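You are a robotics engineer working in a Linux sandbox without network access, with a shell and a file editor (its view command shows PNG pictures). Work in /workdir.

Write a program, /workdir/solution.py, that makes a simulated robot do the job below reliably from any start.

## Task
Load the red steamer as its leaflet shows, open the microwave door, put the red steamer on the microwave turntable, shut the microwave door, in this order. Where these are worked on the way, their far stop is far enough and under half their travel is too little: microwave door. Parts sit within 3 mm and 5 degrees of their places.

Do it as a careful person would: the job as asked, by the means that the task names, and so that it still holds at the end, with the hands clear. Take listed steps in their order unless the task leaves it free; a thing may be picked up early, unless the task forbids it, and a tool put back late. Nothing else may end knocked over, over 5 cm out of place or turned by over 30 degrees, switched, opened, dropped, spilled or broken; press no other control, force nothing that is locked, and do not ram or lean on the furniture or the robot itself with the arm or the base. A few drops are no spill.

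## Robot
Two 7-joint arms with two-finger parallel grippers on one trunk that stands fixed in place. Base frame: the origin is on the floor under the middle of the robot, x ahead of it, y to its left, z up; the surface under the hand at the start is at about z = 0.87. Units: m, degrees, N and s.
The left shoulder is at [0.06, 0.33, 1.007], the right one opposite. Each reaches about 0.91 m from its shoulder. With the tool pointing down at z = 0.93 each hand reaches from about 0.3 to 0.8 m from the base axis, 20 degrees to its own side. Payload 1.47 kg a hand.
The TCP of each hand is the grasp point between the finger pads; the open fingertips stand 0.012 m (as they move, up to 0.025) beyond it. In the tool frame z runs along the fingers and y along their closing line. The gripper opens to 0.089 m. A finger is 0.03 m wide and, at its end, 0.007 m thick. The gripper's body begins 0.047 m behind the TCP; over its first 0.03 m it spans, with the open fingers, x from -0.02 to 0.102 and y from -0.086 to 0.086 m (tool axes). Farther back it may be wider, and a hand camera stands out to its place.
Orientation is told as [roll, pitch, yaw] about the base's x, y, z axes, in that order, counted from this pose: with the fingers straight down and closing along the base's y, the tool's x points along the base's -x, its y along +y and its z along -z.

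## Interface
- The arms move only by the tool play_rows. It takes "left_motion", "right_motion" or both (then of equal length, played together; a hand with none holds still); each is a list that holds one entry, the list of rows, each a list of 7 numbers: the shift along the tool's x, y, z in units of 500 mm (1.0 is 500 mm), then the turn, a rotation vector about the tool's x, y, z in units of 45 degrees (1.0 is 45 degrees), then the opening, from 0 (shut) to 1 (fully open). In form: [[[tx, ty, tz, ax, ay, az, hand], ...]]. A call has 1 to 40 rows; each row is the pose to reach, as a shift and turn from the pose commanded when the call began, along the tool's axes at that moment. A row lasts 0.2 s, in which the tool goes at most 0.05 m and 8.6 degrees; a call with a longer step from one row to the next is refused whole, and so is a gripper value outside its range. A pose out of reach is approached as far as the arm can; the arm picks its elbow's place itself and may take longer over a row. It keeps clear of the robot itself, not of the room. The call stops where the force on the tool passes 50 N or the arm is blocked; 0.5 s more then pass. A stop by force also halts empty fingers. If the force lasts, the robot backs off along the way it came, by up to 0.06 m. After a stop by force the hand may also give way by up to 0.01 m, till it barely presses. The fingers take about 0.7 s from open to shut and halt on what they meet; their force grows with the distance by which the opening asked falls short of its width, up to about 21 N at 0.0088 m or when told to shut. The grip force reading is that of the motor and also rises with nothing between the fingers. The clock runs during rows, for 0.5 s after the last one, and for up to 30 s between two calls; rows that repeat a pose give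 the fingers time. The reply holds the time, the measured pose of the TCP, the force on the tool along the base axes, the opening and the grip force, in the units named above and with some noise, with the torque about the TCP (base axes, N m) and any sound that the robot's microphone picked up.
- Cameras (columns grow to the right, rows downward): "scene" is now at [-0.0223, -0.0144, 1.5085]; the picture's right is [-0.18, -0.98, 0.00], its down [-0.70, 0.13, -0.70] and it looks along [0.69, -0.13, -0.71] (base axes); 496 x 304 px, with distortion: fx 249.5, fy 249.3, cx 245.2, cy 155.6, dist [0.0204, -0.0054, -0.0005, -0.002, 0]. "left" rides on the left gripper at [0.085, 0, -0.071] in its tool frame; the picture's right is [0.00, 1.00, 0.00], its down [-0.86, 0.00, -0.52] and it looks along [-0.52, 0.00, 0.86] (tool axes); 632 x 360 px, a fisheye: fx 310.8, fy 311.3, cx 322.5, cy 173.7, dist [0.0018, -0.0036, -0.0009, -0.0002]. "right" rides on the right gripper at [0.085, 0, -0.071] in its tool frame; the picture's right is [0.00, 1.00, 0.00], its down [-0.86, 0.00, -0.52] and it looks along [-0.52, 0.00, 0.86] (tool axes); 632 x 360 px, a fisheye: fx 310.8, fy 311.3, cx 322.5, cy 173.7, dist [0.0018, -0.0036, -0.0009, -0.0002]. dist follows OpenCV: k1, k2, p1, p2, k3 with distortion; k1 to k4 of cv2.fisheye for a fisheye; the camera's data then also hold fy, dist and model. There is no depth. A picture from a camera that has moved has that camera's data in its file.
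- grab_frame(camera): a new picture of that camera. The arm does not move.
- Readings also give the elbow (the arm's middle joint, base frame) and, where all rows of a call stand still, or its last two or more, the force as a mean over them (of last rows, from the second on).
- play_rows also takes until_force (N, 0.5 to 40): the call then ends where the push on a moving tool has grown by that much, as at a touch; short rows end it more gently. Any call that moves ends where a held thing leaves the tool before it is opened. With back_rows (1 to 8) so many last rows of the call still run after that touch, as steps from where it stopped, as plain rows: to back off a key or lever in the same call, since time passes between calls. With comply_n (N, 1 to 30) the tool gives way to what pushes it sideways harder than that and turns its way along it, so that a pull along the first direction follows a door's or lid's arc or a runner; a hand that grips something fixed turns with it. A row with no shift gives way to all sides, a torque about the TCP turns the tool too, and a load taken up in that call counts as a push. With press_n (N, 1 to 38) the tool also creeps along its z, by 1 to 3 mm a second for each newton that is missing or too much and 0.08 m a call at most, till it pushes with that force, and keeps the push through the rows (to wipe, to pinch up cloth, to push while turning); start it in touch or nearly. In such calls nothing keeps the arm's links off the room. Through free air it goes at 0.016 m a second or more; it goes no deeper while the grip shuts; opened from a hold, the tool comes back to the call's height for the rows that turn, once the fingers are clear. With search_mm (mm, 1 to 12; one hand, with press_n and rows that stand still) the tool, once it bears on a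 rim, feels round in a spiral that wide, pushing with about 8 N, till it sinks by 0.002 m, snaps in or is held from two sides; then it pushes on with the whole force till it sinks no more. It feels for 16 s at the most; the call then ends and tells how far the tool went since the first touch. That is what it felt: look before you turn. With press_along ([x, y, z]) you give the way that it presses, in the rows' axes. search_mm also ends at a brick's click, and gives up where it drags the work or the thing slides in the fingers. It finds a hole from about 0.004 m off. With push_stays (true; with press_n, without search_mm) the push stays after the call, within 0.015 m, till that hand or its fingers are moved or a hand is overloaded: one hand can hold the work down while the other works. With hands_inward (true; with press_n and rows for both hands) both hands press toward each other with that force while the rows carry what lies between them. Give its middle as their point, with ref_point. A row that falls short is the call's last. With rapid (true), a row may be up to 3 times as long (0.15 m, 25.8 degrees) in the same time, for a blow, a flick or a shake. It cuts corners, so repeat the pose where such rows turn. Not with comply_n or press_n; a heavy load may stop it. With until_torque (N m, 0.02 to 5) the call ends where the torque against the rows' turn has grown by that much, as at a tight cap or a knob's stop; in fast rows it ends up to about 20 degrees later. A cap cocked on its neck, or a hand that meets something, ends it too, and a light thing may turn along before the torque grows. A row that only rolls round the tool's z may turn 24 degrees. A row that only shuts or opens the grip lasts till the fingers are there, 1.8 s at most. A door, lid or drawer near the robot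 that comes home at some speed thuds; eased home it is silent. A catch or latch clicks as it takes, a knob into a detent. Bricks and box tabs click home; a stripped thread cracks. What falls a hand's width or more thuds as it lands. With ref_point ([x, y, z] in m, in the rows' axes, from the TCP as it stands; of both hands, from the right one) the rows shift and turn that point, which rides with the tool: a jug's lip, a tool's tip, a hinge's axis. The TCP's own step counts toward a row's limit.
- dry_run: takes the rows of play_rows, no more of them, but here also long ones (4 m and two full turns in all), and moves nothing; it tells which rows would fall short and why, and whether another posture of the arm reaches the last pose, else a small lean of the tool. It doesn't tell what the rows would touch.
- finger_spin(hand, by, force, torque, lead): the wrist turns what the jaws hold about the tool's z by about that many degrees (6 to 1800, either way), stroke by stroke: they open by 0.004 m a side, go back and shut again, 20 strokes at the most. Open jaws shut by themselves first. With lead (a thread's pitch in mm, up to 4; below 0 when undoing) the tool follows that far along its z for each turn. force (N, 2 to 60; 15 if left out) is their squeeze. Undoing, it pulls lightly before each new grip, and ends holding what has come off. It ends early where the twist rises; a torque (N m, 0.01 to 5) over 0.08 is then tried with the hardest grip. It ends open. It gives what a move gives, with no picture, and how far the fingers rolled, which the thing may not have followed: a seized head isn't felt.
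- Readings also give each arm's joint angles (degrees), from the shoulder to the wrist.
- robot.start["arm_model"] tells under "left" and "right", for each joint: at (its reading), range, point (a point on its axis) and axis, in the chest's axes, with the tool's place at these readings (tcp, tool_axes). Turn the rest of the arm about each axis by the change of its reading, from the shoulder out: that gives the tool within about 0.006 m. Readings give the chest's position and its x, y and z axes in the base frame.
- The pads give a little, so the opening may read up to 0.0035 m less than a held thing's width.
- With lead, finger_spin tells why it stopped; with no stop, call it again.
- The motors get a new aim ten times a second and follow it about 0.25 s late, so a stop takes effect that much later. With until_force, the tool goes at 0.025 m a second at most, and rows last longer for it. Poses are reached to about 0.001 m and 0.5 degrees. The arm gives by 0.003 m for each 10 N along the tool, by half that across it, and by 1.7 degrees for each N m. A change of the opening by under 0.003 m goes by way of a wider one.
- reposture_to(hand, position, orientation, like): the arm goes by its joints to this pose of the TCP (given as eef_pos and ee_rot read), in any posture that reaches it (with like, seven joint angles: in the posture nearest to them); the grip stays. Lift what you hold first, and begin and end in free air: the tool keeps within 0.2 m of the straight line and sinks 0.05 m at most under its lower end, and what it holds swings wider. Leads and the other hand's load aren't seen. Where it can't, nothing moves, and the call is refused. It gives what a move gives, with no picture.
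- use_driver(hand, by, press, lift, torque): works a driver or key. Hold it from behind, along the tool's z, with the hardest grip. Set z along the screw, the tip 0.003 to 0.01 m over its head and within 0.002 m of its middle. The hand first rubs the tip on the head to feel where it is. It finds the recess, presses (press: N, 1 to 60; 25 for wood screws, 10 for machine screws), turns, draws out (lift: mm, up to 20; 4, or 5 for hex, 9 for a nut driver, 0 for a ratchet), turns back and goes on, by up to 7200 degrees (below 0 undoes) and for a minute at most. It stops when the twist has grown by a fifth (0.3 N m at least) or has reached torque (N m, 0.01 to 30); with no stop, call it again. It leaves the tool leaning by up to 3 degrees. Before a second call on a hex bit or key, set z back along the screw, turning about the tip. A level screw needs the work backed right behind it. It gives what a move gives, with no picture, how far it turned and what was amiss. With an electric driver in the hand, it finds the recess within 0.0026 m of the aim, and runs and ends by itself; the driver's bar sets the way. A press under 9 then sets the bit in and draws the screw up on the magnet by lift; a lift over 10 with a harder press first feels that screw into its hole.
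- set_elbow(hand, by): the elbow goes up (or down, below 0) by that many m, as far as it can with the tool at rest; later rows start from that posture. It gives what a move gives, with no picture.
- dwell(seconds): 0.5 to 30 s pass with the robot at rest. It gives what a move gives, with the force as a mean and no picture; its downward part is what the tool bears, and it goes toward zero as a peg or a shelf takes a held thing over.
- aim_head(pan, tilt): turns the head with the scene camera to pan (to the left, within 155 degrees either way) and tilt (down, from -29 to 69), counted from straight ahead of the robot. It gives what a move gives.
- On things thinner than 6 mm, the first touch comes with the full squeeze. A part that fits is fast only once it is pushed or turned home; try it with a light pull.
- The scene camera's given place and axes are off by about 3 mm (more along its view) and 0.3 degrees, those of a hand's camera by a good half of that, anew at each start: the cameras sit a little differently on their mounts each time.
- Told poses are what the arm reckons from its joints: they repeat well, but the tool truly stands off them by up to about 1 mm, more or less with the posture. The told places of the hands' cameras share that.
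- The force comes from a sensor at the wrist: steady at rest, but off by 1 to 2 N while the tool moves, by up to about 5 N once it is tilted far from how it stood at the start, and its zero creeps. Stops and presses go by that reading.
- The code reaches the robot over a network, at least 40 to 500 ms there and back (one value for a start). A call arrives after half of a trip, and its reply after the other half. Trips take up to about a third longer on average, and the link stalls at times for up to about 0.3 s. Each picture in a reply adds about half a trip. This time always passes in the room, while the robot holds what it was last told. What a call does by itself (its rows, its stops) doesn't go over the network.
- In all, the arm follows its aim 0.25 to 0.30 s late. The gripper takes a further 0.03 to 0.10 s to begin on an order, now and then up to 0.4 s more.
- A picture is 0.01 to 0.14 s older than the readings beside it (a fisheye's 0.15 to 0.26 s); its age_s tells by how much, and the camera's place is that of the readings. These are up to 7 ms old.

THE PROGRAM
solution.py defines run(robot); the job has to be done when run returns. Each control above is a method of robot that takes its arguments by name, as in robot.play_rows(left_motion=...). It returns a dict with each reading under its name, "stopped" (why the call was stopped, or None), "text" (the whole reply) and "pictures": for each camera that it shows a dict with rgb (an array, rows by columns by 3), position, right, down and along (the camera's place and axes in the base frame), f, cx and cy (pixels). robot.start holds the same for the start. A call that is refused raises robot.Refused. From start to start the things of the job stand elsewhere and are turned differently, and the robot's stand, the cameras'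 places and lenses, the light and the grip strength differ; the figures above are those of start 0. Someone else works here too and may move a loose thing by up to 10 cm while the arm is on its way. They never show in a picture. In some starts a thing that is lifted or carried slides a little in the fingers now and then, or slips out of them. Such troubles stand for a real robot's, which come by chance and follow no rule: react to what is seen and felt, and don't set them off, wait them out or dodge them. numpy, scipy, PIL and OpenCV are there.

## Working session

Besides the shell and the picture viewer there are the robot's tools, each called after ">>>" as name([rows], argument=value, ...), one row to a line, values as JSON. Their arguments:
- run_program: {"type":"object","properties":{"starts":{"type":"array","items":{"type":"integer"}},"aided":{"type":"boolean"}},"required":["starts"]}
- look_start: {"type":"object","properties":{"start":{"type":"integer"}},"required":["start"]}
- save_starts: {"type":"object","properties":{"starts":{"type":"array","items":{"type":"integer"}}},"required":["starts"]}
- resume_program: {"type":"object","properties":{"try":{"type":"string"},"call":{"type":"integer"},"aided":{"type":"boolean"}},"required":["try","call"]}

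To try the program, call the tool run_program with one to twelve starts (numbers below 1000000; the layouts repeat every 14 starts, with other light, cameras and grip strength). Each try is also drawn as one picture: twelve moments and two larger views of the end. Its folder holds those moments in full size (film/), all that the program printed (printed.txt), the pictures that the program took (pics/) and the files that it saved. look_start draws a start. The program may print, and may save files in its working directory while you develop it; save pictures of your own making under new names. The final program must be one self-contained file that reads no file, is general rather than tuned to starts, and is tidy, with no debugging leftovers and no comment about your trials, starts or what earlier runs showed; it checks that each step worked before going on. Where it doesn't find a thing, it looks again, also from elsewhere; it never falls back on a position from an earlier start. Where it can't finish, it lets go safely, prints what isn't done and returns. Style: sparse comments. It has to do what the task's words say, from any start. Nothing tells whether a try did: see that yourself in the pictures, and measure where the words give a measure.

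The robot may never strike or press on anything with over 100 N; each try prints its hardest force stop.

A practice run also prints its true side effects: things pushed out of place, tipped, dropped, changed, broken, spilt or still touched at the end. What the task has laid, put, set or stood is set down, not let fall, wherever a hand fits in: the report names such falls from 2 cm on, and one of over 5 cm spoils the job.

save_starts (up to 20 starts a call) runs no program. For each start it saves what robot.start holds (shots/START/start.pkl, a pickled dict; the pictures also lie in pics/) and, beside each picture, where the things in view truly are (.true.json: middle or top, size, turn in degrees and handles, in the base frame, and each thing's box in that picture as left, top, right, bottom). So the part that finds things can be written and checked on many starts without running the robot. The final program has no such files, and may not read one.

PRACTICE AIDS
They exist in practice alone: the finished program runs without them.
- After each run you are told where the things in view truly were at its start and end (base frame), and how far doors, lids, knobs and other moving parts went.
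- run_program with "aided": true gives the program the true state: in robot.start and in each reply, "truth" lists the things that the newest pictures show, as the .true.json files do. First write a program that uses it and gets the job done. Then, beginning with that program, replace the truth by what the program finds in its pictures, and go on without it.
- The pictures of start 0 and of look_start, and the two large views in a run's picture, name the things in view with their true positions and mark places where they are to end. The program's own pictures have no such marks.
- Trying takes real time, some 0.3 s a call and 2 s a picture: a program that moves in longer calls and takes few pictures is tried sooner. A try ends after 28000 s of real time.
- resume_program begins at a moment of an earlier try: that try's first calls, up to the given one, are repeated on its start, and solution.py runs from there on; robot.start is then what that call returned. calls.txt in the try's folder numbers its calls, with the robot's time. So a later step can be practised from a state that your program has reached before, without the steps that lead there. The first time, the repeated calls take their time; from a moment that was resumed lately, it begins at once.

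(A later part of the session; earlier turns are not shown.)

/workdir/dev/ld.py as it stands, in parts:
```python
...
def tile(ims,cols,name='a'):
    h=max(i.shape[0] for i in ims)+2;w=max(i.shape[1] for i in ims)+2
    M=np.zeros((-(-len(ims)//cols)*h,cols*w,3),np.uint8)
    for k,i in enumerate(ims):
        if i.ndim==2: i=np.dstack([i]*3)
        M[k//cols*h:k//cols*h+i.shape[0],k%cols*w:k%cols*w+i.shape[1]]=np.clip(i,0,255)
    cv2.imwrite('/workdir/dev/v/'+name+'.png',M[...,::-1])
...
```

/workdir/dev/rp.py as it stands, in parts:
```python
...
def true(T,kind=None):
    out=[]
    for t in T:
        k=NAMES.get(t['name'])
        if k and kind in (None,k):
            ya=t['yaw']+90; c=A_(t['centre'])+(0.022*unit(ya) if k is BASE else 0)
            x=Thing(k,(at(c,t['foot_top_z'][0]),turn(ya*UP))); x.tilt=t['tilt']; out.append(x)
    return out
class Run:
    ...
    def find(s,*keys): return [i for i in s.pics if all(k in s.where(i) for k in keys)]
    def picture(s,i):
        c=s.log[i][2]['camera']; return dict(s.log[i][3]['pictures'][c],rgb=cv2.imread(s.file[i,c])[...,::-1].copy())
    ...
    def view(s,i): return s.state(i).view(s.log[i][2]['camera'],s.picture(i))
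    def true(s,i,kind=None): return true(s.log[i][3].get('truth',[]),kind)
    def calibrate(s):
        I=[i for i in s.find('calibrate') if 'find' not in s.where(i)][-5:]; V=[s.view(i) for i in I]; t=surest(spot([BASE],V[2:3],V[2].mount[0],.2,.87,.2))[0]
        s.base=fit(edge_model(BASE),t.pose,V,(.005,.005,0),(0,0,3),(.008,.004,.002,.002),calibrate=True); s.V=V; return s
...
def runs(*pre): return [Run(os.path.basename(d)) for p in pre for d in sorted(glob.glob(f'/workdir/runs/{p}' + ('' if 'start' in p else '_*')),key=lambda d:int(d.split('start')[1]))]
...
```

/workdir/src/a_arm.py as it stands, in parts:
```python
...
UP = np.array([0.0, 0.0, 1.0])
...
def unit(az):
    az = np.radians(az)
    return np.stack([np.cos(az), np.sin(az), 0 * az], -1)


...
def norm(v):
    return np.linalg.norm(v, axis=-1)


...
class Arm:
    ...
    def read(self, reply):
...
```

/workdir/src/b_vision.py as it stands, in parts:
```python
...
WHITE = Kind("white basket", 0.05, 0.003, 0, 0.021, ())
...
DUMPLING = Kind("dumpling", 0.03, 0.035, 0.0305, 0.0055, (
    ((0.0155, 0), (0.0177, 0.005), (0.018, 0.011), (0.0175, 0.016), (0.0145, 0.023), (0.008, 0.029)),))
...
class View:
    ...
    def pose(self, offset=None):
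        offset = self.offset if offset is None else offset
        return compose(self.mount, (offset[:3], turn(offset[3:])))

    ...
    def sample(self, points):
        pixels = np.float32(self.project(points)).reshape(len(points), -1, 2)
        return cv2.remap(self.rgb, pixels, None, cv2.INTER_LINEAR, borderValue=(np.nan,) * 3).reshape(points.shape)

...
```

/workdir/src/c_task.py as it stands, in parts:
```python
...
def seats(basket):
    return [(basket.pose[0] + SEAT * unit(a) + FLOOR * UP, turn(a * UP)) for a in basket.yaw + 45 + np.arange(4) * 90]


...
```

```bash
cd /workdir && cat src/b_vision.py
```

```text
# ---------------------------------------------------------------- the things
# A pose is (middle of the foot, axes). The base's handle lies along its -x.

COUNTER = 0.87
HALF = 0.07
WALL = 0.0683
NEST = 0.006
SEAT = 0.0467
FLOOR = 0.01

Kind = namedtuple("Kind", "name height width squeeze tips solids")
BASE = Kind("red base", 0.03, 0.003, 0, 0.009, ())
GREEN = Kind("green basket", 0.05, 0.003, 0, 0.021, ())
WHITE = Kind("white basket", 0.05, 0.003, 0, 0.021, ())
LID = Kind("lid", 0.008, 0.038, 0, 0.0125, ())
CORN = Kind("corn", 0.032, 0.04, 0.034, 0.008, (((0.0204, 0), (0.0204, 0.032)),))
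DUMPLING = Kind("dumpling", 0.03, 0.035, 0.0305, 0.0055, (
    ((0.0155, 0), (0.0177, 0.005), (0.018, 0.011), (0.0175, 0.016), (0.0145, 0.023), (0.008, 0.029)),))
PLUG = Kind("vent plug", 0.026, 0.0255, 0, 0.0135, (
    ((0.013, 0.012), (0.013, 0.0235), (0.0105, 0.026)), ((0.006, 0), (0.008, 0.004), (0.008, 0.013))))

# Weights of red, green and blue that make a thing stand out.
TINT = {BASE: (1, -0.5, -0.5), LID: (1, -0.5, -0.5), GREEN: (-0.5, 1, -0.5), WHITE: (0.3, 0.3, 0.3),
        CORN: (1, -0.2, -0.8), DUMPLING: None, PLUG: None}


def colour_mask(kind, rgb):
    r, g, b = np.moveaxis(rgb, -1, 0)
    if kind in (BASE, LID):
        return (r - g > 0.2 * r + 8) & (g - b < 0.3 * (r - g))
    if kind is GREEN:
        return g - np.maximum(r, b) > 0.1 * g + 4
    if kind is CORN:
        return (g - b > 0.42 * g + 10) & (g > 0.66 * r) & (g < 1.05 * r)
    return (np.ptp(rgb, axis=-1) < (0.62 if kind is DUMPLING else 0.36) * rgb.max(-1)) & (r > 40) & (r > 0.8 * b)


def rim_outline(kind):
    """Points on the outer top edge of a square part, with their outward normals."""
    out = np.repeat(unit(np.arange(4) * 90.0), 25, 0)
    return out * HALF + np.cross(UP, out) * np.tile(np.linspace(-0.06, 0.06, 25), 4)[:, None] + kind.height * UP, out


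def silhouette(kind, eye):
    """Points on the outline of a round thing as seen from `eye`, with their outward normals."""
    ray = kind.height / 2 * UP - eye
    frame = Rotation.align_vectors([ray], [UP])[0].as_matrix()
    hulls = []
    for solid in kind.solids:
        cloud = np.concatenate([r * unit(np.arange(0, 360, 7.5)) + z * UP for r, z in solid])
        seen = (cloud - eye) @ frame
        flat = np.float32(1000 * seen[:, :2] / seen[:, 2:])
        ring = cv2.convexHull(flat, returnPoints=False)[:, 0]
        hulls.append(np.c_[flat, cloud][np.r_[ring, ring[0]]])
    points, normals = [], []
    for hull in hulls:
        run = np.r_[0, np.cumsum(norm(np.diff(hull[:, :2], axis=0)))]
        steps = np.linspace(0, run[-1], int(run[-1] * norm(ray) / 2), endpoint=False)
        even = np.stack([np.interp(steps, run, column) for column in hull.T], 1)
        along = np.roll(even[:, :2], -1, 0) - np.roll(even[:, :2], 1, 0)
        bare = [all(h is hull or cv2.pointPolygonTest(np.float32(h[:, :2]), tuple(e[:2]), False) < 0 for h in hulls) for e in even]
        points.append(even[bare, 2:])
        normals.append((np.c_[along[:, 1], -along[:, 0]] / norm(along)[:, None] @ frame[:, :2].T)[bare])
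    return np.concatenate(points), np.concatenate(normals)


def straight_edges(points, normals, along, tint):
    def model(eye):
        across = np.cross(along, points - eye)
        across *= (np.sign(np.sum(across * normals, 1)) / norm(across))[:, None]
        return points, across, tint
    return model


def edge_model(kind):
    if kind.solids:
        return lambda eye: (*silhouette(kind, eye), TINT[kind])
    points, out = rim_outline(kind)
    if kind is not LID:
        points, out = np.r_[points, (points - 2 * (HALF - WALL) * out)[::2]], np.r_[out, -out[::2]]
    return straight_edges(points, out, np.cross(UP, out), TINT[kind])


# The microwave's frame: on the floor under its face, at the door's free edge, x into the cavity.
HINGE = np.array([0.013, 0.3954, 0.0])
POCKET = np.array([0.0078, 0.0317, 1.03])
TURNTABLE = np.array([0.1743, 0.204, 0.948])
DOOR_TOP = 1.178


def panel(x, y0, y1, z0, z1, tint, sides="rlbt"):
    """Rows of point, outward normal, direction and tint along the chosen sides of an upright rectangle."""
    ys, zs = np.arange(y0 + 0.008, y1 - 0.007, 0.004), np.arange(z0 + 0.008, z1 - 0.007, 0.004)
    rows = {"r": [(x, y0, z, 0, -1, 0, 0, 0, 1) for z in zs], "l": [(x, y1, z, 0, 1, 0, 0, 0, 1) for z in zs],
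            "b": [(x, y, z0, 0, 0, -1, 0, 1, 0) for y in ys], "t": [(x, y, z1, 0, 0, 1, 0, 1, 0) for y in ys]}
    return [(*row, *tint) for side in sides for row in rows[side]]


KEYPAD = np.array(panel(0, -0.09, -0.008, 0.9155, 1.16, (-1, 0, 1)) + panel(0, -0.084, -0.016, 1.1187, 1.1503, (-0.3, 0, -0.3)))
DOOR = np.array(panel(0.008, 0.025, 0.0465, 0.985, 1.099, (-0.3, -0.3, -0.3), "l")
                + panel(0.01, 0.076, 0.3475, 0.9592, 1.1155, (-0.7, 0, 0.2)) + panel(0, 0, 0.4, 0.904, 1.17, (0.7, 0, -0.2), "b"))
FACE = np.concatenate([KEYPAD, DOOR])


# ---------------------------------------------------------------- vision

MOUNT_PLAY = np.array([0.002, 0.002, 0.004, 0.2, 0.2, 0.2])


class View:
    """A picture with its lens. `offset` corrects the camera's mount; `hidden` holds groups of balls to blank out."""

    def __init__(self, picture, offset, hidden):
        self.lens, self.offset = picture, offset
        axes = np.array([picture["right"], picture["down"], picture["along"]]).T
        self.mount = np.array(picture["position"]), turn(turn_of(axes))
        self.rgb = np.float32(picture["rgb"])
        mask = np.zeros(self.rgb.shape[:2], np.uint8)
        rows, columns = np.indices(mask.shape)
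        if picture.get("model") == "fisheye":
            mask[np.hypot(columns - picture["cx"], rows - picture["cy"]) > 1.02 * picture["f"]] = 1
        star = np.array([d / norm(d) for d in itertools.product((-1.0, 0.0, 1.0), repeat=3) if any(d)])
        for balls in hidden:
            cloud = (balls[:, None, :3] + balls[:, None, 3:] * star).reshape(-1, 3)
            ray = cloud - self.mount[0]
            cloud = cloud[ray @ axes[:, 2] > 0.3 * norm(ray)]
            if len(cloud) > 2:
                cv2.fillConvexPoly(mask, cv2.convexHull(np.int32(self.project(cloud))), 1)
        self.rgb[mask > 0] = np.nan

    def pose(self, offset=None):
        offset = self.offset if offset is None else offset
        return compose(self.mount, (offset[:3], turn(offset[3:])))

    def project(self, points, offset=None):
        (p, R), lens = self.pose(offset), self.lens
        x, y, z = np.moveaxis((points - p) @ R, -1, 0)
        k = lens.get("dist", [0] * 4)
        if lens.get("model") == "fisheye":
            r = np.hypot(x, y) + 1e-12
            angle = np.arctan2(r, z)
            gain = angle * np.polyval([*k[::-1], 1], np.minimum(angle, 1.3) ** 2) / r
        else:
            z = np.maximum(z, 1e-3)
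            gain = np.polyval([k[1], k[0], 1], np.minimum((x * x + y * y) / (z * z), 2)) / z
        return np.stack([lens["f"] * gain * x + lens["cx"], lens.get("fy", lens["f"]) * gain * y + lens["cy"]], -1)

    def sample(self, points):
        pixels = np.float32(self.project(points)).reshape(len(points), -1, 2)
        return cv2.remap(self.rgb, pixels, None, cv2.INTER_LINEAR, borderValue=(np.nan,) * 3).reshape(points.shape)

    def edges(self, points, normals, reach, tint):
        """Where the edge next to each point is seen, and how strong it is."""
        steps = np.linspace(-1.5, 1.5, 61) * reach
        rays = points - self.mount[0]
        along = np.cross(normals, rays) / self.lens["f"]
        line = points[:, None] + steps[:, None] * normals[:, None]
        rgb = np.mean([self.sample(line + k * along[:, None]) for k in (-1.5, 0, 1.5)], 0)
        pixel = np.median(norm(rays)) / self.lens["f"] / (steps[1] - steps[0])
        slope = ndimage.gaussian_filter1d(rgb, max(0.8 * pixel, 1), axis=1, order=1, mode="nearest", truncate=2.5) * max(pixel, 1)
        if tint is None:
            strength = np.hypot(slope.mean(-1), 3 * (slope[..., 0] - slope[..., 2]))
        else:
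            strength = -np.sum(slope * np.reshape(tint, (-1, 1, 3)), -1)
        seen = np.isfinite(strength[:, 22:39]).all(1)
        strength = np.nan_to_num(strength)
        peaks = strength * (strength >= ndimage.maximum_filter1d(strength, 3))
        k = 8 + np.argmax((peaks * np.exp(-(steps / reach) ** 2))[:, 8:-8], 1)
        a, b, c = (strength[np.arange(len(k)), k + j] for j in (-1, 0, 1))
        shift = steps[k] + np.clip((c - a) / (2 * (2 * b - a - c) + 1e-6), -0.5, 0.5) * (steps[1] - steps[0])
        return points + shift[:, None] * normals, np.where(seen, b, np.nan)


def fit(model, pose, views, shift, swing, reaches=(0.006, 0.003, 0.002), calibrate=False, tolerance=0.001, swell=0.0):
    """Draws a model onto the edges in the views. Gives the pose and the share of edge points that agree."""
    spread = np.r_[np.broadcast_to(shift, 3), np.broadcast_to(swing, 3), swell, MOUNT_PLAY * calibrate]
    offset, x = views[0].offset, np.zeros(13)

    def posed(x):
        return pose[0] + (x * spread)[:3], turn((x * spread)[3:6]) @ pose[1]

    def misfit(x):
        p, R = posed(x)
        return np.concatenate([np.sum((view.project(p + local @ R.T, view.offset + (x * spread)[7:]) - pixel) * gauge, 1)
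                               for view, local, pixel, gauge, _ in found]) + x[6] * swell

    for reach in reaches:
        (p, R), found = posed(x), []
        for view in views:
            local, normals, tint = model((view.mount[0] - p) @ R)
            nudge = compose(view.pose(), inverse(view.pose(view.offset + (x * spread)[7:])))
            points, normals = nudge[0] + (p + local @ R.T) @ nudge[1].T, normals @ R.T
            points, strength = view.edges(points, normals, reach, tint)
            seen = np.isfinite(strength)
            pixel = view.project(points[seen])
            gauge = (view.project((points + 1e-4 * normals)[seen]) - pixel) / 1e-4
            found.append((view, local[seen], pixel, gauge / norm(gauge)[:, None] ** 2, strength[seen]))
        strength = np.concatenate([f[4] for f in found])
        if len(strength) < 15:
            return pose, 0.0
        for _ in range(5):
            error = misfit(x)
            weight = np.clip(strength / 6, 0, 1) / (1 + (error / (0.2 * reach)) ** 2) / (0.25 * reach) ** 2
            J = np.stack([(misfit(x + 1e-3 * e) - error) * 1e3 if s else 0 * error for e, s in zip(np.eye(13), spread)], 1)
            x -= np.linalg.solve(J.T @ (J * weight[:, None]) + np.eye(13), J.T @ (weight * error) + x)
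    share = np.mean((np.abs(misfit(x)) < tolerance) & (strength > 1.5))
    if calibrate and share > 0.6:
        offset += (x * spread)[7:]
    return posed(x), share


class Plan:
    """What the views show on one plane: colours and the directions of edges."""

    def __init__(self, views, centre, half, z, cell=0.001, axes=np.eye(3)):
        x, y = (np.arange(c - h, c + h, cell) for c, h in zip(centre, np.broadcast_to(half, 2)))
        self.grid, self.cell = np.stack(np.broadcast_arrays(x[:, None], y, z), -1) @ axes.T, cell
        self.rgb, self.field, total = 0, 0, 0
        for view in views:
            rgb = view.sample(self.grid)
            smooth = cv2.GaussianBlur(np.log(rgb + 25), (5, 5), 0.8)
            gx, gy = np.gradient(3 * smooth - 2 * smooth.mean(-1, keepdims=True), axis=(0, 1))
            power = np.nan_to_num((gx * gx + gy * gy).mean(-1))
            field = np.stack([(gx * gx - gy * gy).mean(-1), 2 * (gx * gy).mean(-1)], -1)
            field /= np.sqrt(power * cv2.dilate(power, np.ones((5, 5))))[..., None] + 4e-4
            rays = view.mount[0] - self.grid
            weight = np.float32((rays @ axes[:, 2] / norm(rays)) ** 8 * (power > 0))[..., None]
            self.rgb += np.nan_to_num(rgb) * weight
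            self.field += np.nan_to_num(field) * weight
            total += weight
        self.rgb /= total + 1e-6
        self.field /= total + 0.02

    def correlate(self, image, points, weights):
        size = int(np.abs(points[:, :2]).max() / self.cell) + 2
        kernel = np.zeros((2 * size + 1,) * 2, np.float32)
        np.add.at(kernel, tuple(np.int32(np.round(points[:, :2] / self.cell)).T + size), weights / len(points))
        return cv2.filter2D(np.float32(image), -1, cv2.GaussianBlur(kernel, (3, 3), 0.6), borderType=cv2.BORDER_CONSTANT)

    def match(self, points, normals):
        angle = 2 * np.arctan2(normals[:, 1], normals[:, 0])
        return self.correlate(self.field[..., 0], points, np.cos(angle)) + self.correlate(self.field[..., 1], points, np.sin(angle))

    def search(self, outlines, mask, least, apart, inset=0.003):
        """The best places for any of the outlines where the mask holds inside them: (score, place, which)."""
        scores = np.array([self.match(p, n) * np.minimum(1, 1.3 * self.correlate(mask, p - inset * n, 1.0)) for p, n in outlines])
        best, hits = scores.max(0), []
        while best.max() > least and len(hits) < 12:
            i, j = np.unravel_index(best.argmax(), best.shape)
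            hits.append((best[i, j], self.grid[i, j], scores[:, i, j].argmax()))
            best[norm(self.grid - self.grid[i, j]) < apart] = 0
        return hits


def spot_squares(kind, views, centre, half, z):
    points, normals = rim_outline(kind)
    turns = turn(np.arange(0, 90, 2.5)[:, None] * UP)
    plan = Plan(views, centre, half, z + kind.height, 0.002)
    hits = plan.search([(points @ R.T, normals @ R.T) for R in turns], colour_mask(kind, plan.rgb), 0.15, 0.008 if len(views) == 1 else 0.1, 0.012)
    return [(score, (at(p, z), turns[k])) for score, p, k in hits]


def spot_rounds(kind, views, centre, half, z):
    turns = [np.eye(3)]
    if kind is not DUMPLING:
        turns += [turn(90 * unit(az)) for az in np.arange(0, 180 if kind is CORN else 360, 20.0)]
    middle, hits = kind.height / 2 * UP, []
    for group, rise in ((turns[:1], 0.014 if kind is DUMPLING else kind.height - 0.003), (turns[1:], kind.width / 2)):
        if group:
            outlines = [silhouette(kind, R[2]) for R in group]
            outlines = [((p - middle) @ R.T, n @ R.T) for (p, n), R in zip(outlines, group)]
            plan = Plan(views, centre, half, z + rise)
            for score, p, k in plan.search(outlines, colour_mask(kind, plan.rgb), 0.22, 0.022):
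                hits.append((score, (at(p, z) if len(group) == 1 else p - group[k] @ middle, group[k])))
    return sorted(hits, key=lambda hit: -hit[0])


def spot_microwave(views):
    best = 0, None
    for yaw, x in itertools.product((0, -5, 5, -10, 10), np.arange(0.48, 0.8, 0.008)):
        R = turn(yaw * UP)
        plan = Plan(views, (0.1, 1.03), (0.6, 0.16), x, 0.004, R[:, [1, 2, 0]])
        score = plan.match(FACE[:, 1:3] - (0, 1.03), FACE[:, 4:6])[:, 40]
        if score.max() > best[0]:
            best = score.max(), (at(plan.grid[score.argmax(), 40], 0), R)
    return best


def face_model(rows):
    return straight_edges(*np.split(rows, 4, 1))
```

```bash
cd /workdir && sed -n 260,350p src/c_task.py; cat dev/wrap.py dev/build.sh dev/ed.py dev/rp.py dev/ev.py
```

```text
        self.loose.remove(thing)
        kinds, half, guesses = (ROUNDS, 0.14, []) if kind.solids else ([kind], 0.2, [thing])
        seen = [t for t in locate(kinds, view, centre, half, COUNTER + 0.002, guesses) if self.is_loose(t)]
        self.loose = seen + [t for t in self.loose if not any(t.overlaps(s) and t.radius < 2 * s.radius for s in seen)]
        return next((t for t in seen if t.kind is kind and norm(t.middle - centre) < 0.03), None), view

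    def find(self, kind):
        for around in (0, -50, 50):
            for _ in range(8):
                known = [t for t in self.loose if t.kind is kind]
                if not known:
                    break
                thing, view = self.examine(known[0], around)
                if thing:
                    return thing, view
            self.survey(around)
        raise Trouble(f"no {kind.name} is found")

    def recheck(self):
        """Looks at the stack's top layer, wherever the stack is now; gives the picture."""
        layer = [t for t in self.stack if not t.kind.solids][-1]
        for distance, around in ((0.2, 0), (0.3, 0), (0.2, -60), (0.2, 60)):
            view = self.look(layer.pose[0] + layer.kind.height * UP, distance, around)
            for seen in locate([layer.kind], view, layer.pose[0], 0.22, layer.pose[0][2], [layer]):
                shift = at(seen.pose[0] - layer.pose[0], 0)
                R = turn(wrap(seen.yaw - layer.yaw, 360 if layer.kind is BASE else 90) * UP)
                motion = compose((layer.pose[0] + shift, R @ layer.pose[1]), inverse(layer.pose))
                for thing in self.stack:
                    thing.pose = compose(motion, thing.pose)
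                if norm(shift) < 0.02 and distance < 0.25:
                    return view
        raise Trouble(f"the {layer.kind.name} is not seen on the stack")

    # ------------------------------------------------------------ picking and placing

    def choose(self, thing, places):
        """The hold that suits both the thing's place and one of the new places, with the tool's poses there."""
        arm, kind, blocks = self.right, thing.kind, self.room([thing])
        blocks[:2] = [b - 0.008 * np.eye(8)[2] for b in blocks[:2]]

        def ranked(poses, hold, spare, enough):
            tools = [compose(twin, hold) for pose in poses for twin in twins(kind, pose)]
            tools = [(p, R) for p, R in tools if abs(R[2, 1]) < 0.12 and R[2, 2] < -0.4]
            gaps = np.minimum(*(hand_gaps([backed(tool, by) for tool in tools], kind.width + spare, blocks) for by in (0, 0.03))) if tools else []
            twists = [abs(wrap(heading(R[:, 1]) + 90 - heading(p - arm.chain.shoulder))) for p, R in tools]
            return sorted(((min(gap, enough) - 1e-5 * twist, tool) for gap, twist, tool in zip(gaps, twists, tools) if gap > 0.001),
                          key=lambda option: -option[0])

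        def reachable(options):
            for merit, tool in options[:16]:
                for ease, _ in arm.plan([backed(tool, 0.06), tool, raised(tool, 0.075)]):
                    return merit + 0.3 * min(ease - 0.08, 0), tool
            return -1, None

        best = -0.5, None
        for cost, hold in holds(kind, thing.upright):
            grasps, releases = ranked([thing.pose], hold, 0.014, 0.008), ranked(places, hold, 0.006, 0.008)
            if grasps and releases and grasps[0][0] + releases[0][0] - cost > best[0]:
                (first, grasp), (second, release) = reachable(grasps), reachable(releases)
                if first + second - cost > best[0]:
                    best = first + second - cost, (grasp, release)
        return best[1]

    def pick(self, thing, view, grasp):
        """Takes a thing after a last look; gives the grasp as it was made, or None."""
        arm, kind, model = self.right, thing.kind, edge_model(thing.kind)
        if not arm.travel(backed(grasp, 0.06), grasp, raised(grasp, 0.075)):
            return None
        arm.opening = kind.width + 0.014
        arm.settle(*backed(grasp, 0.06))
        near, hold = self.view("right"), compose(inverse(thing.pose), grasp)
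        pose = fit(model, thing.pose, [view, near], 0.003, 0, (0.003, 0.002))[0]
        if fit(model, pose, [near], 0, 0, (0.002,))[1] < 0.55 or norm((pose[0] - thing.pose[0])[:2]) > 0.003:
            return None
        thing.pose, grasp = pose, compose(pose, hold)
        arm.touch(grasp[0], 4, 0.004)
        if norm(arm.p - grasp[0]) < 0.003 and arm.settle(*grasp) and arm.grip(kind.squeeze) and self.holding(kind):
            self.held, arm.load = thing, moved(thing.balls(), *inverse(hold))
            return grasp
        arm.grip(kind.width + 0.014)
        arm.move(*backed(grasp, 0.06), step=0.012)
        return None

    def holding(self, kind):
        return max(kind.squeeze + 0.0008, kind.width - 0.005) < self.right.width < kind.width + 0.004

    def lower(self, kind, release):
        """Brings the held thing down till it stands; tells whether that is at the right height."""
        arm = self.right
        for nudge in [0 * UP] + [0.0025 * unit(a) for a in range(45, 360, 90) if kind not in (CORN, DUMPLING)]:
            p = release[0] + nudge


import pickle, time, sys, traceback
class Logged:
    def __init__(s, robot):
        s._r=robot; s.start=robot.start; s.Refused=robot.Refused; s.log=[]
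    def __getattr__(s, name):
        def call(**kw):
            where=[f.name for f in traceback.extract_stack()[:-1] if f.filename==call.__code__.co_filename and f.name[0]!="<" and f.name!="run"]
            try: r=getattr(s._r,name)(**kw)
            except s.Refused as e: s.log.append((name,where,kw,str(e))); raise
            s.log.append((name,where,kw,{k:({c:{a:b for a,b in p.items() if a!="rgb"} for c,p in v.items()} if k=="pictures" else v) for k,v in r.items()}))
            return r
        return call
_run=run
def run(robot):
    L=Logged(robot); t=time.process_time()
    try: _run(L)
    except Exception: print(traceback.format_exc()[-500:])
    finally: pickle.dump((dict(robot.start),L.log),open("log.pkl","wb"))
cd /workdir; cat src/a_arm.py src/b_vision.py src/c_task.py "$@" > solution.py; mkdir -p dev/ver; cp solution.py dev/ver/$(date +%d_%H%M%S).py; python3 -m py_compile solution.py; wc -l solution.py
class F:
    def __init__(s,f): s.f='/workdir/'+f; s.s=open(s.f).read()
    def rep(s,a,b):
        assert a in s.s,a
        s.s=s.s.replace(a,b); return s
    def cut(s,a,b,new):
        i=s.s.index(a); j=s.s.index(b,i) if b else len(s.s); s.s=s.s[:i]+new+s.s[j:]; return s
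    def __enter__(s): return s
    def __exit__(s,t,*a):
        if t is None: open(s.f,'w').write(s.s)
A,B,C='src/a_arm.py','src/b_vision.py','src/c_task.py'
"""Run(name): logged calls + pictures with truth. R.replay(version) re-runs the program on the log."""
import sys,json,glob,time,traceback,pickle,os
sys.path.insert(0,'/workdir/dev'); from ld import tile,label
for f in ([os.environ['VER']] if 'VER' in os.environ else ['/workdir/src/a_arm.py','/workdir/src/b_vision.py','/workdir/src/c_task.py']): exec(compile(open(f).read(),f,'exec'))
np.set_printoptions(suppress=True,linewidth=190,precision=4); A_=np.array
NAMES={'red steamer':BASE,'green steamer basket':GREEN,'white steamer basket':WHITE,'red steamer lid':LID,'corn piece':CORN,'dumpling':DUMPLING,'white vent plug':PLUG}
def mm(v): return (np.array(v)*1000).round(1)
def true(T,kind=None):
    out=[]
    for t in T:
        k=NAMES.get(t['name'])
        if k and kind in (None,k):
            ya=t['yaw']+90; c=A_(t['centre'])+(0.022*unit(ya) if k is BASE else 0)
            x=Thing(k,(at(c,t['foot_top_z'][0]),turn(ya*UP))); x.tilt=t['tilt']; out.append(x)
    return out
class Run:
    class Refused(Exception): pass
    def __init__(s,name):
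        s.name=name; d=f'/workdir/runs/{name}'; s.start,s.log=pickle.load(open(d+'/log.pkl','rb')); s.i=0
        fs=sorted((f for f in glob.glob(d+'/pics/*.png') if '/000_' not in f),key=lambda f:int(f.split('/')[-1].split('_')[0]))
        s.pics=[i for i,l in enumerate(s.log) if isinstance(l[3],dict) and l[3].get('pictures')]; it=iter(fs); s.file={}
        for i in s.pics:
            for c in s.log[i][3]['pictures']: f=next(it); s.file[i,f[:-4].split('_')[-1]]=f
        s.pics=[i for i in s.pics if s.log[i][0]=='grab_frame']; s.job=Job(s)
        n=int(name.split('start')[1])%14; s.o=A_([t for t in json.load(open(f'/workdir/shots/{n}/pics/000_left.true.json'))['things'] if t['name']=='microwave door'][0]['pivot'])-[.634,.351,1.04]
    def where(s,i): return '/'.join(s.log[i][1])
    def find(s,*keys): return [i for i in s.pics if all(k in s.where(i) for k in keys)]
    def picture(s,i):
        c=s.log[i][2]['camera']; return dict(s.log[i][3]['pictures'][c],rgb=cv2.imread(s.file[i,c])[...,::-1].copy())
    def state(s,i):
        r=next((l[3] for l in s.log[i::-1] if isinstance(l[3],dict) and 'right_eef_pos' in l[3]),s.start); s.job.left.read(r); s.job.right.read(r); return s.job
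    def view(s,i): return s.state(i).view(s.log[i][2]['camera'],s.picture(i))
    def true(s,i,kind=None): return true(s.log[i][3].get('truth',[]),kind)
    def calibrate(s):
        I=[i for i in s.find('calibrate') if 'find' not in s.where(i)][-5:]; V=[s.view(i) for i in I]; t=surest(spot([BASE],V[2:3],V[2].mount[0],.2,.87,.2))[0]
        s.base=fit(edge_model(BASE),t.pose,V,(.005,.005,0),(0,0,3),(.008,.004,.002,.002),calibrate=True); s.V=V; return s
    def __getattr__(s,name):
        def call(**kw):
            n,w,k,r=s.log[s.i]; assert n==name,(s.i,n,name); s.i+=1
            if isinstance(r,str): raise s.Refused(r)
            if n=='grab_frame': s.last=s.i-1; return dict(r,pictures={k['camera']:s.picture(s.i-1)})
            return r
        return call
def draw(v,model,pose,size=70,sc=2):
    X,n,_=model((v.mount[0]-pose[0])@pose[1]); uv=v.project(pose[0]+X@pose[1].T); c=uv.mean(0)
    M=np.array([[sc,0,size*sc-c[0]*sc],[0,sc,size*sc-c[1]*sc]]); im=cv2.warpAffine(np.nan_to_num(v.rgb,nan=60),M,(int(2*size*sc),)*2,flags=cv2.INTER_CUBIC)
    for u in (uv-c+size)*sc: cv2.circle(im,(int(round(u[0])),int(round(u[1]))),0,(0,255,255),-1)
    return im
def runs(*pre): return [Run(os.path.basename(d)) for p in pre for d in sorted(glob.glob(f'/workdir/runs/{p}' + ('' if 'start' in p else '_*')),key=lambda d:int(d.split('start')[1]))]
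def err(r,i,t):
    T=r.true(i,t.kind)
    if not T: return None
    x=min(T,key=lambda x:norm(x.middle-t.middle)); return mm(t.middle-x.middle)
def trace(r,a,b,kind=None):
    for i in range(a,min(b,len(r.log))):
        n,w,k,x=r.log[i]
        if n=='grab_frame': print(i,'PIC','/'.join(w[-3:]),[(t.pose[0].round(3).tolist(),t.tilt) for t in r.true(i,kind)] if kind else ''); continue
        h=k.get('hand','left' if 'left_motion' in k else 'right')
        print(i,'/'.join(w[-3:-1]),x[h+'_eef_pos'],x[h+'_width'],x[h+'_force'],(x['stopped'] or '').split(':')[-1][:28],*[l for l in x['text'].split('\n') if 'heard' in l])
exec(open('/workdir/dev/rp.py').read())
for r in runs(*sys.argv[1:]):
    r.calibrate(); S={}; j=r.job; j.oven=(A_([.6144,-.0441,0])+r.o,turn(-.95*UP))
    for i in r.find('examine')+r.find('recheck')+r.find('add_layer/look'):
        v=r.view(i); c=v.mount[0]+.19*v.mount[1][:,2]; ex='examine' in r.where(i); T=min(r.true(i),key=lambda t:norm(t.middle+t.kind.height/2*UP-c)+.03*(not ex and bool(t.kind.solids)))
        z=.872 if ex else T.pose[0][2]
        L=[t for t in locate(ROUNDS if T.kind.solids else [T.kind],v,T.middle,.14 if T.kind.solids else .2,z) if j.is_loose(t)]; want=[T]
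        if not ex and T.kind is not BASE and not T.kind.solids:
            k={GREEN:CORN,WHITE:DUMPLING,LID:PLUG}[T.kind]; want+=[t for t in r.true(i,k) if t.overlaps(T)]
            L+=[t for t in locate([k],v,T.middle,.085,z+(.016 if k is PLUG else .01)) if np.abs((t.middle-T.middle)@T.pose[1]).max()<.055]
        for W in want:
            if not any(t.kind is W.kind and norm(t.middle-W.middle)<.006 for t in L): print('miss',r.name,i,W.kind.name)
        for t in L:
            e=err(r,i,t)
            if e is None or norm(e)>6: print('false',r.name,i,t.kind.name,t.upright,t.middle-r.o)
            elif any(norm(t.middle-W.middle)<.01 for W in want): S.setdefault(t.kind.name[:3]+('' if ex else '*'),[]).append([*e,refine(t,v)])
    print(r.name,*[f"{k} {np.mean(a,0)[:3].round(1).tolist()}±{np.std(a,0)[:2].max():.1f} q{np.min(a,0)[3]:.2f}".replace(', ',',') for k,a in S.items()])
```

```bash
cd /workdir && cat dev/sim.py; ls; ls runs | tail -20; ls dev
```

```text
"""kinematic dry test of the task layer with perception replaced by the truth"""
import sys,json,glob,time,traceback
for f in ('src/a_arm.py','src/b_vision.py','src/c_task.py','dev/fake.py'): exec(compile(open('/workdir/'+f).read(),f,'exec'))
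np.set_printoptions(suppress=True,linewidth=170,precision=3)
NAMES={'red steamer':BASE,'green steamer basket':GREEN,'white steamer basket':WHITE,'red steamer lid':LID,'corn piece':CORN,'dumpling':DUMPLING,'white vent plug':PLUG}
def layout(n):
    T={}
    for f in glob.glob(f'/workdir/shots/{n}/pics/*.true.json'):
        for t in json.load(open(f))['things']: T[(t['name'],tuple(t.get('centre',t.get('top'))))]=t
    o=at(np.array([t for t in T.values() if t['name']=='microwave door'][0]['pivot'])-[.634,.351,0],0); W=[]
    for t in T.values():
        if t['name'] in NAMES:
            k=NAMES[t['name']]; ya=t['yaw']+90; c=np.array(t['centre'])+(0.022*unit(ya) if k is BASE else 0)
            if t['tilt']>45: R=turn(180*UP)@turn(90*unit(90)); W.append(Thing(k,(c-R[:,2]*k.height/2,R)))
            else: W.append(Thing(k,(at(c,t['foot_top_z'][0]),turn(ya*UP))))
    return o,W
def setup(n):
    o,W=layout(n); r=Fake(n); r.aim_head=lambda **k:None; j=Job(r)
    R=turn(OVEN_YAW*UP); j.oven=(o+[.634,.351,0]-R@HINGE,R); j.edge=(o+[.3147,-.25,.87],np.eye(3)); j.loose=W; j.view=lambda *a:None
    return j
OVEN_YAW=-.95
def move(j,t,places):
    t0=time.time(); c=j.choose(t,places); tag='direct'
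    for k,sp in enumerate(j.spare_places(t)):
        if not c: c=j.choose(t,sp); tag='spare%d'%k
    if not c: raise Trouble('no choice '+t.kind.name)
    g,r=c; A=j.right; B=j.room([t])[2:]
    gg,gr=hand_gaps([g],t.kind.width+.014,B)[0],hand_gaps([r],t.kind.width+.006,B)[0]
    lean=np.degrees(np.arccos(min(1,-g[1][2,2])))
    if tag!='direct' or lean>1 or gg<.007 or gr<.003: print('  ',t.kind.name,tag,t.middle,'lean',round(lean),'gaps',round(gg,4),round(gr,4),'yaw',round(heading(g[1][:,1])+90),round(heading(r[1][:,1])+90),'cpu',round(time.time()-t0,1))
    j.look(t.middle); A.travel(backed(g,.06),g,raised(g,.075)); A.opening=t.kind.width; A.move(*g); hold=compose(inverse(t.pose),g); j.held=t; A.load=moved(t.balls(),*inverse(hold)); A.move(*raised(g,.07))
    A.travel(raised(r,.075),r,backed(r,.06)); A.move(*r); t.pose=compose(r,inverse(hold)); j.held=None; A.load=EMPTY; A.move(*backed(r,.06)); j.look(t.middle+.02*UP)
    return tag=='direct'
def load_all(j):
    j.park(j.left)
    for x,y in SURVEY: j.look(j.point(x,y,COUNTER),.31)
    b=[t for t in j.loose if t.kind is BASE][0]
    for d,a in ((0.2, -110), (0.26, -55), (0.2, 0), (0.26, 55), (0.2, 110)): j.look(b.middle,d,a)
    for y, z, around in ((0.22, 1.03, -25), (0.01, 1.08, -45), (0.01, 0.99, -10)): j.look(j.point(0,y,z),.24,around,(85,70)); print('   oven view',j.right.p,j.right.R[:,2],j.right.q.round())
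    site=compose(j.edge, (np.array([-0.015, -0.063, 0.0]), turn(-90 * UP)))
    def on(kind,places):
        t=[t for t in j.loose if t.kind is kind][0]
        for k in range(3):
            if move(j,t,places): j.loose.remove(t); j.stack.append(t); return t
        raise Trouble('loop')
    top=on(BASE,[site])
    for t in list(j.loose):
        if t.kind.solids and np.abs(t.middle-site[0]).max()<HALF+t.radius+.055: move(j,t,[])
    for kind,food in ((GREEN,CORN),(WHITE,DUMPLING)):
        top=on(kind,[nest(top)]); free=seats(top)
        while free: t=on(food,free); free=[s for s in free if norm(s[0]-t.pose[0])>.002]
    top=on(LID,[nest(top)]); on(PLUG,[raised(top.pose,.016)])
if __name__=='__main__':
  for n in map(int,sys.argv[1:]):
    t=time.time(); j=setup(n); print('layout',n)
    try:
        load_all(j); seq=iter([18,None,0]); j.see_door=lambda:next(seq); j.open_door(); print('  door',j.door); j.recheck=lambda:j.look(j.stack[-1].middle)
        g=j.right.grip; j.right.grip=lambda w:g(w or .02); j.carry_in(); j.shut_door(); print('  door',j.door)
    except Trouble as e: print('TROUBLE',e, [f.name for f in traceback.extract_tb(e.__traceback__)])
    print('  cpu',round(time.time()-t))
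__pycache__
dev
pics
runs
shots
solution.py
src
start0
006_start1
007_start1
008_start1
009_start1
010_start1
011_start1
012_start1
013_start1
014_start1
015_start1
016_start1
017_start1
019_start2
019_start7
020_start10
020_start12
020_start14
020_start3
020_start4
020_start9
base.py
build.sh
dbg.py
e1.py
e10.py
e11.py
e12.py
e13.py
e14.py
e2.py
e3.py
e4.py
e5.py
e6.py
e7.py
e8.py
e9.py
ed.py
ev.py
fake.py
lay.py
ld.py
mont.py
mv.py
rp.py
sim.py
t.py
t2.py
t3.py
t4.py
t5.py
tr.py
v
ver
vis.py
vt.py
wrap.py
```

```bash
cd /workdir && sed -n 222,262p src/c_task.py; cat dev/fake.py; ls runs/020_start10 runs/020_start10/film; cat runs/020_start10/printed.txt
```

```text
        model = face_model(np.array([(x, 0, 0, 0, 1, 0, 1, 0, 0, 0.1, 0.1, 0.1) for x in np.arange(-0.09, 0.09, 0.003)]))
        guess = self.point(-0.3, ZONES[1, 3], COUNTER), self.oven[1]
        for around in (0, -60, 60):
            view = self.look(guess[0] - 0.03 * guess[1][:, 1], 0.24, around)
            self.edge, share = fit(model, guess, [view], (0, 0.05, 0), (0, 0, 3), (0.035, 0.012, 0.004), tolerance=0.0015)
            if share > 0.7:
                return
        raise Trouble("the counter's edge is not seen")

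    def calibrate(self):
        """Finds how the right camera sits on its mount, from views all round the base."""
        for _ in range(3):
            base = self.find(BASE)[0]
            views = [self.look(base.middle, distance, around) for distance, around in ((0.2, -110), (0.26, -55), (0.2, 0), (0.26, 55), (0.2, 110))]
            model, saved = edge_model(BASE), self.offsets["right"].copy()
            pose = at(base.pose[0], COUNTER), turn(base.yaw * UP)
            pose = fit(model, pose, views, (0.005, 0.005, 0), (0, 0, 3), (0.008, 0.004, 0.002, 0.002), calibrate=True)[0]
            if min(fit(model, pose, [view], 0, 0, (0.002,))[1] for view in views) > 0.7:
                return
            self.offsets["right"][:] = saved
        raise Trouble("the views of the base don't agree")

    def is_loose(self, thing):
        """Whether a thing stands on the working part of the counter, apart from the stack."""
        zones, under, above = self.room()[:len(ZONES)], *(np.array([[*thing.middle[:2], z, 0]]) for z in (0.5, COUNTER + 0.04))
        return clearance(under, zones[:2]) < 0 < clearance(above, zones[2:]) and not any(map(thing.overlaps, self.stack[:1]))

    def survey(self, around=0):
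        views = [self.look(self.point(x, y, COUNTER), 0.31, around) for x, y in SURVEY]
        kinds = [kind for kind in (BASE, GREEN, WHITE, LID) if all(layer.kind is not kind for layer in self.stack)]
        squares = surest(spot(kinds, views, self.point(-0.2, -0.6, 0), (0.3, 0.55), COUNTER + 0.002, 0.28))
        rounds = surest(spot(ROUNDS, views, self.point(-0.09, -0.27, 0), (0.35, 0.35), COUNTER + 0.002, 0.34))
        self.loose = [t for t in squares + rounds if self.is_loose(t) and not any(t is not s and t.overlaps(s) for s in squares)]

    def examine(self, thing, around):
        """Looks closely where a thing was; gives the thing as it is now, with the picture."""
        kind, centre = thing.kind, thing.middle
        view = self.look(centre + kind.height / 2 * UP, 0.17 if kind.solids else 0.21, around)
        self.loose.remove(thing)
        kinds, half, guesses = (ROUNDS, 0.14, []) if kind.solids else ([kind], 0.2, [thing])
        seen = [t for t in locate(kinds, view, centre, half, COUNTER + 0.002, guesses) if self.is_loose(t)]
import pickle
class Fake:
    class Refused(Exception): pass
    def __init__(s, n=1, q=None, things=()):
        s.start=pickle.load(open(f'/workdir/shots/{n}/start.pkl','rb')); s.things=things
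        s.C={k:Chain(s.start,k) for k in ('left','right')}
        s.q={k:np.array(s.start[k+'_joint angles']) for k in s.C}; s.q.update(q or {}); s.w={k:SPAN for k in s.C}
        s.start.update(s.reply())
    def reply(s):
        r={'stopped':None,'text':''}
        for k,C in s.C.items():
            p,R=C.fk(s.q[k])[:2]
            r.update({k+'_eef_pos':p[0],k+'_ee_rot':Rotation.from_matrix(R[0]@DOWN).as_euler('xyz',degrees=True),k+'_joint angles':s.q[k],k+'_width':s.w[k],k+'_force':[0,0,0]})
        return r
    def play_rows(s,**kw):
        for k,C in s.C.items():
            if k+'_motion' in kw:
                p,R=C.fk(s.q[k])[:2]; p,R=p[0],R[0]
                for r in np.array(kw[k+'_motion'][0]):
                    q,ok=C.ik(p+R@r[:3]*.5,R@turn(r[3:6]*45),s.q[k][None],20); s.q[k]=q[0]; s.w[k]=r[6]*SPAN
                    if not ok[0]: print('SHORT',k)
        return s.reply()
    def reposture_to(s,hand,position,orientation,like): s.q[hand]=np.array(like); return s.reply()
    def dwell(s,seconds): return s.reply()
    def grab_frame(s,camera): return {'truth':s.things}
runs/020_start10:
calls.txt
film
film.png
log.pkl
pics
printed.txt
solution.py

runs/020_start10/film:
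00_0s.png
01_26s.png
02_55s.png
03_94s.png
04_121s.png
05_154s.png
06_191s.png
07_241s.png
08_302s.png
09_426s.png
10_528s.png
11_646s.png
Stopped: the white basket is not seen on the stack. Not done: put the dumplings in, put the lid on, push the vent plug in, open the door, put the steamer on the turntable, shut the door.
```

View /workdir/start0/pics/000_scene.png

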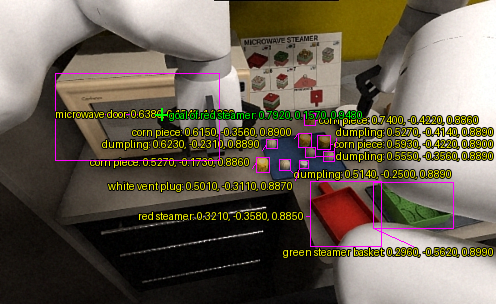

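```bash
cd /workdir && export OMP_NUM_THREADS=1 && cat > dev/t.py <<'E'
exec(open('/workdir/dev/rp.py').read())
# colour statistics of true rounds and of empty seats
for r in runs('020'):
    r.calibrate(); S={}
    for i in r.find('examine')+r.find('recheck')+r.find('survey'):
        v=r.view(i)
        for t in r.true(i):
            if norm(t.middle-v.mount[0])>.4: continue
            if t.kind.solids:
                pts=t.pose[0]+t.kind.height*.8*UP+np.array([[rr*unit(a) for a in range(0,360,30)] for rr in (0.002,.006,.01)])
                c=v.sample(pts).reshape(-1,3)
                if np.isfinite(c).all(): S.setdefault(t.kind.name+('*' if t.pose[0][2]>.89 else ''),[]).append(np.median(c,0))
            elif t.kind is WHITE:
                for s in seats(t):
                    if any(norm((d.middle-s[0])[:2])<.02 for d in r.true(i,DUMPLING)): continue
                    c=v.sample(s[0]+np.array([[rr*unit(a) for a in range(0,360,30)] for rr in (0.002,.006,.01)])).reshape(-1,3)
                    if np.isfinite(c).all(): S.setdefault('seat'+('*' if t.pose[0][2]>.89 else ''),[]).append(np.median(c,0))
    print(r.name)
    for k,a in sorted(S.items()):
        a=np.array(a); w=(a[:,0]-a[:,2])/a[:,0]; print('   ',k,len(a),a.mean(0).round(),'warm',w.min().round(2),w.mean().round(2),w.max().round(2))
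E
python3 dev/t.py
```

```text
020_start3
    corn 80 [199. 186. 144.] warm 0.22 0.29 0.48
    corn* 9 [233. 223. 184.] warm 0.17 0.21 0.3
    dumpling 82 [197. 183. 145.] warm 0.22 0.26 0.34
    seat 38 [216. 212. 203.] warm 0.03 0.06 0.1
    vent plug 23 [232. 228. 220.] warm 0.01 0.05 0.08
020_start4
    corn 24 [201. 195. 152.] warm 0.18 0.25 0.38
    corn* 3 [235. 232. 191.] warm 0.15 0.19 0.23
    dumpling 27 [193. 185. 147.] warm 0.18 0.24 0.31
    seat 9 [208. 212. 207.] warm -0.01 0.01 0.03
    vent plug 10 [218. 222. 212.] warm 0.0 0.03 0.05
020_start9
    corn 49 [188. 169. 138.] warm 0.22 0.27 0.35
    dumpling 54 [170. 152. 129.] warm 0.18 0.25 0.34
    seat 24 [200. 192. 197.] warm 0.0 0.02 0.07
    vent plug 20 [186. 175. 177.] warm 0.03 0.05 0.07
020_start10
    corn 43 [182. 167. 121.] warm 0.27 0.34 0.53
    corn* 55 [168. 161. 137.] warm 0.05 0.19 0.41
    dumpling 84 [164. 148. 111.] warm 0.26 0.34 0.49
    dumpling* 6 [199. 187. 147.] warm 0.24 0.27 0.35
    seat 30 [165. 159. 145.] warm 0.07 0.13 0.19
    seat* 34 [152. 148. 135.] warm 0.05 0.13 0.25
    vent plug 20 [209. 204. 190.] warm 0.07 0.1 0.22
020_start12
    corn 16 [225. 215. 167.] warm 0.22 0.26 0.33
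    dumpling 24 [220. 209. 169.] warm 0.18 0.23 0.33
    seat 14 [233. 233. 228.] warm -0.0 0.02 0.07
    vent plug 7 [207. 205. 195.] warm 0.0 0.07 0.17
020_start14
    corn 13 [201. 187. 145.] warm 0.25 0.28 0.32
    dumpling 19 [185. 168. 134.] warm 0.24 0.28 0.34
    seat 8 [193. 188. 181.] warm 0.03 0.06 0.1
    vent plug 4 [209. 205. 195.] warm 0.05 0.07 0.1
```

```bash
cd /workdir && export OMP_NUM_THREADS=1 && cat > dev/t.py <<'E'
exec(open('/workdir/dev/rp.py').read())
r=Run('020_start10')
I=r.find('put'); print(I, r.find('recheck'))
tile([r.picture(i)['rgb'] for i in [I[0],I[1],I[2],I[5],I[6],I[7]]+r.find('recheck')[-5:-3]],2)
E
python3 dev/t.py
```

```text
[] [102, 125, 147, 204, 256, 282, 311, 314, 317, 341, 354, 367, 370, 373, 376]Traceback (most recent call last):
  File "/workdir/dev/t.py", line 4, in <module>
    tile([r.picture(i)['rgb'] for i in [I[0],I[1],I[2],I[5],I[6],I[7]]+r.find('recheck')[-5:-3]],2)
                                        ~^^^
IndexError: list index out of range
```

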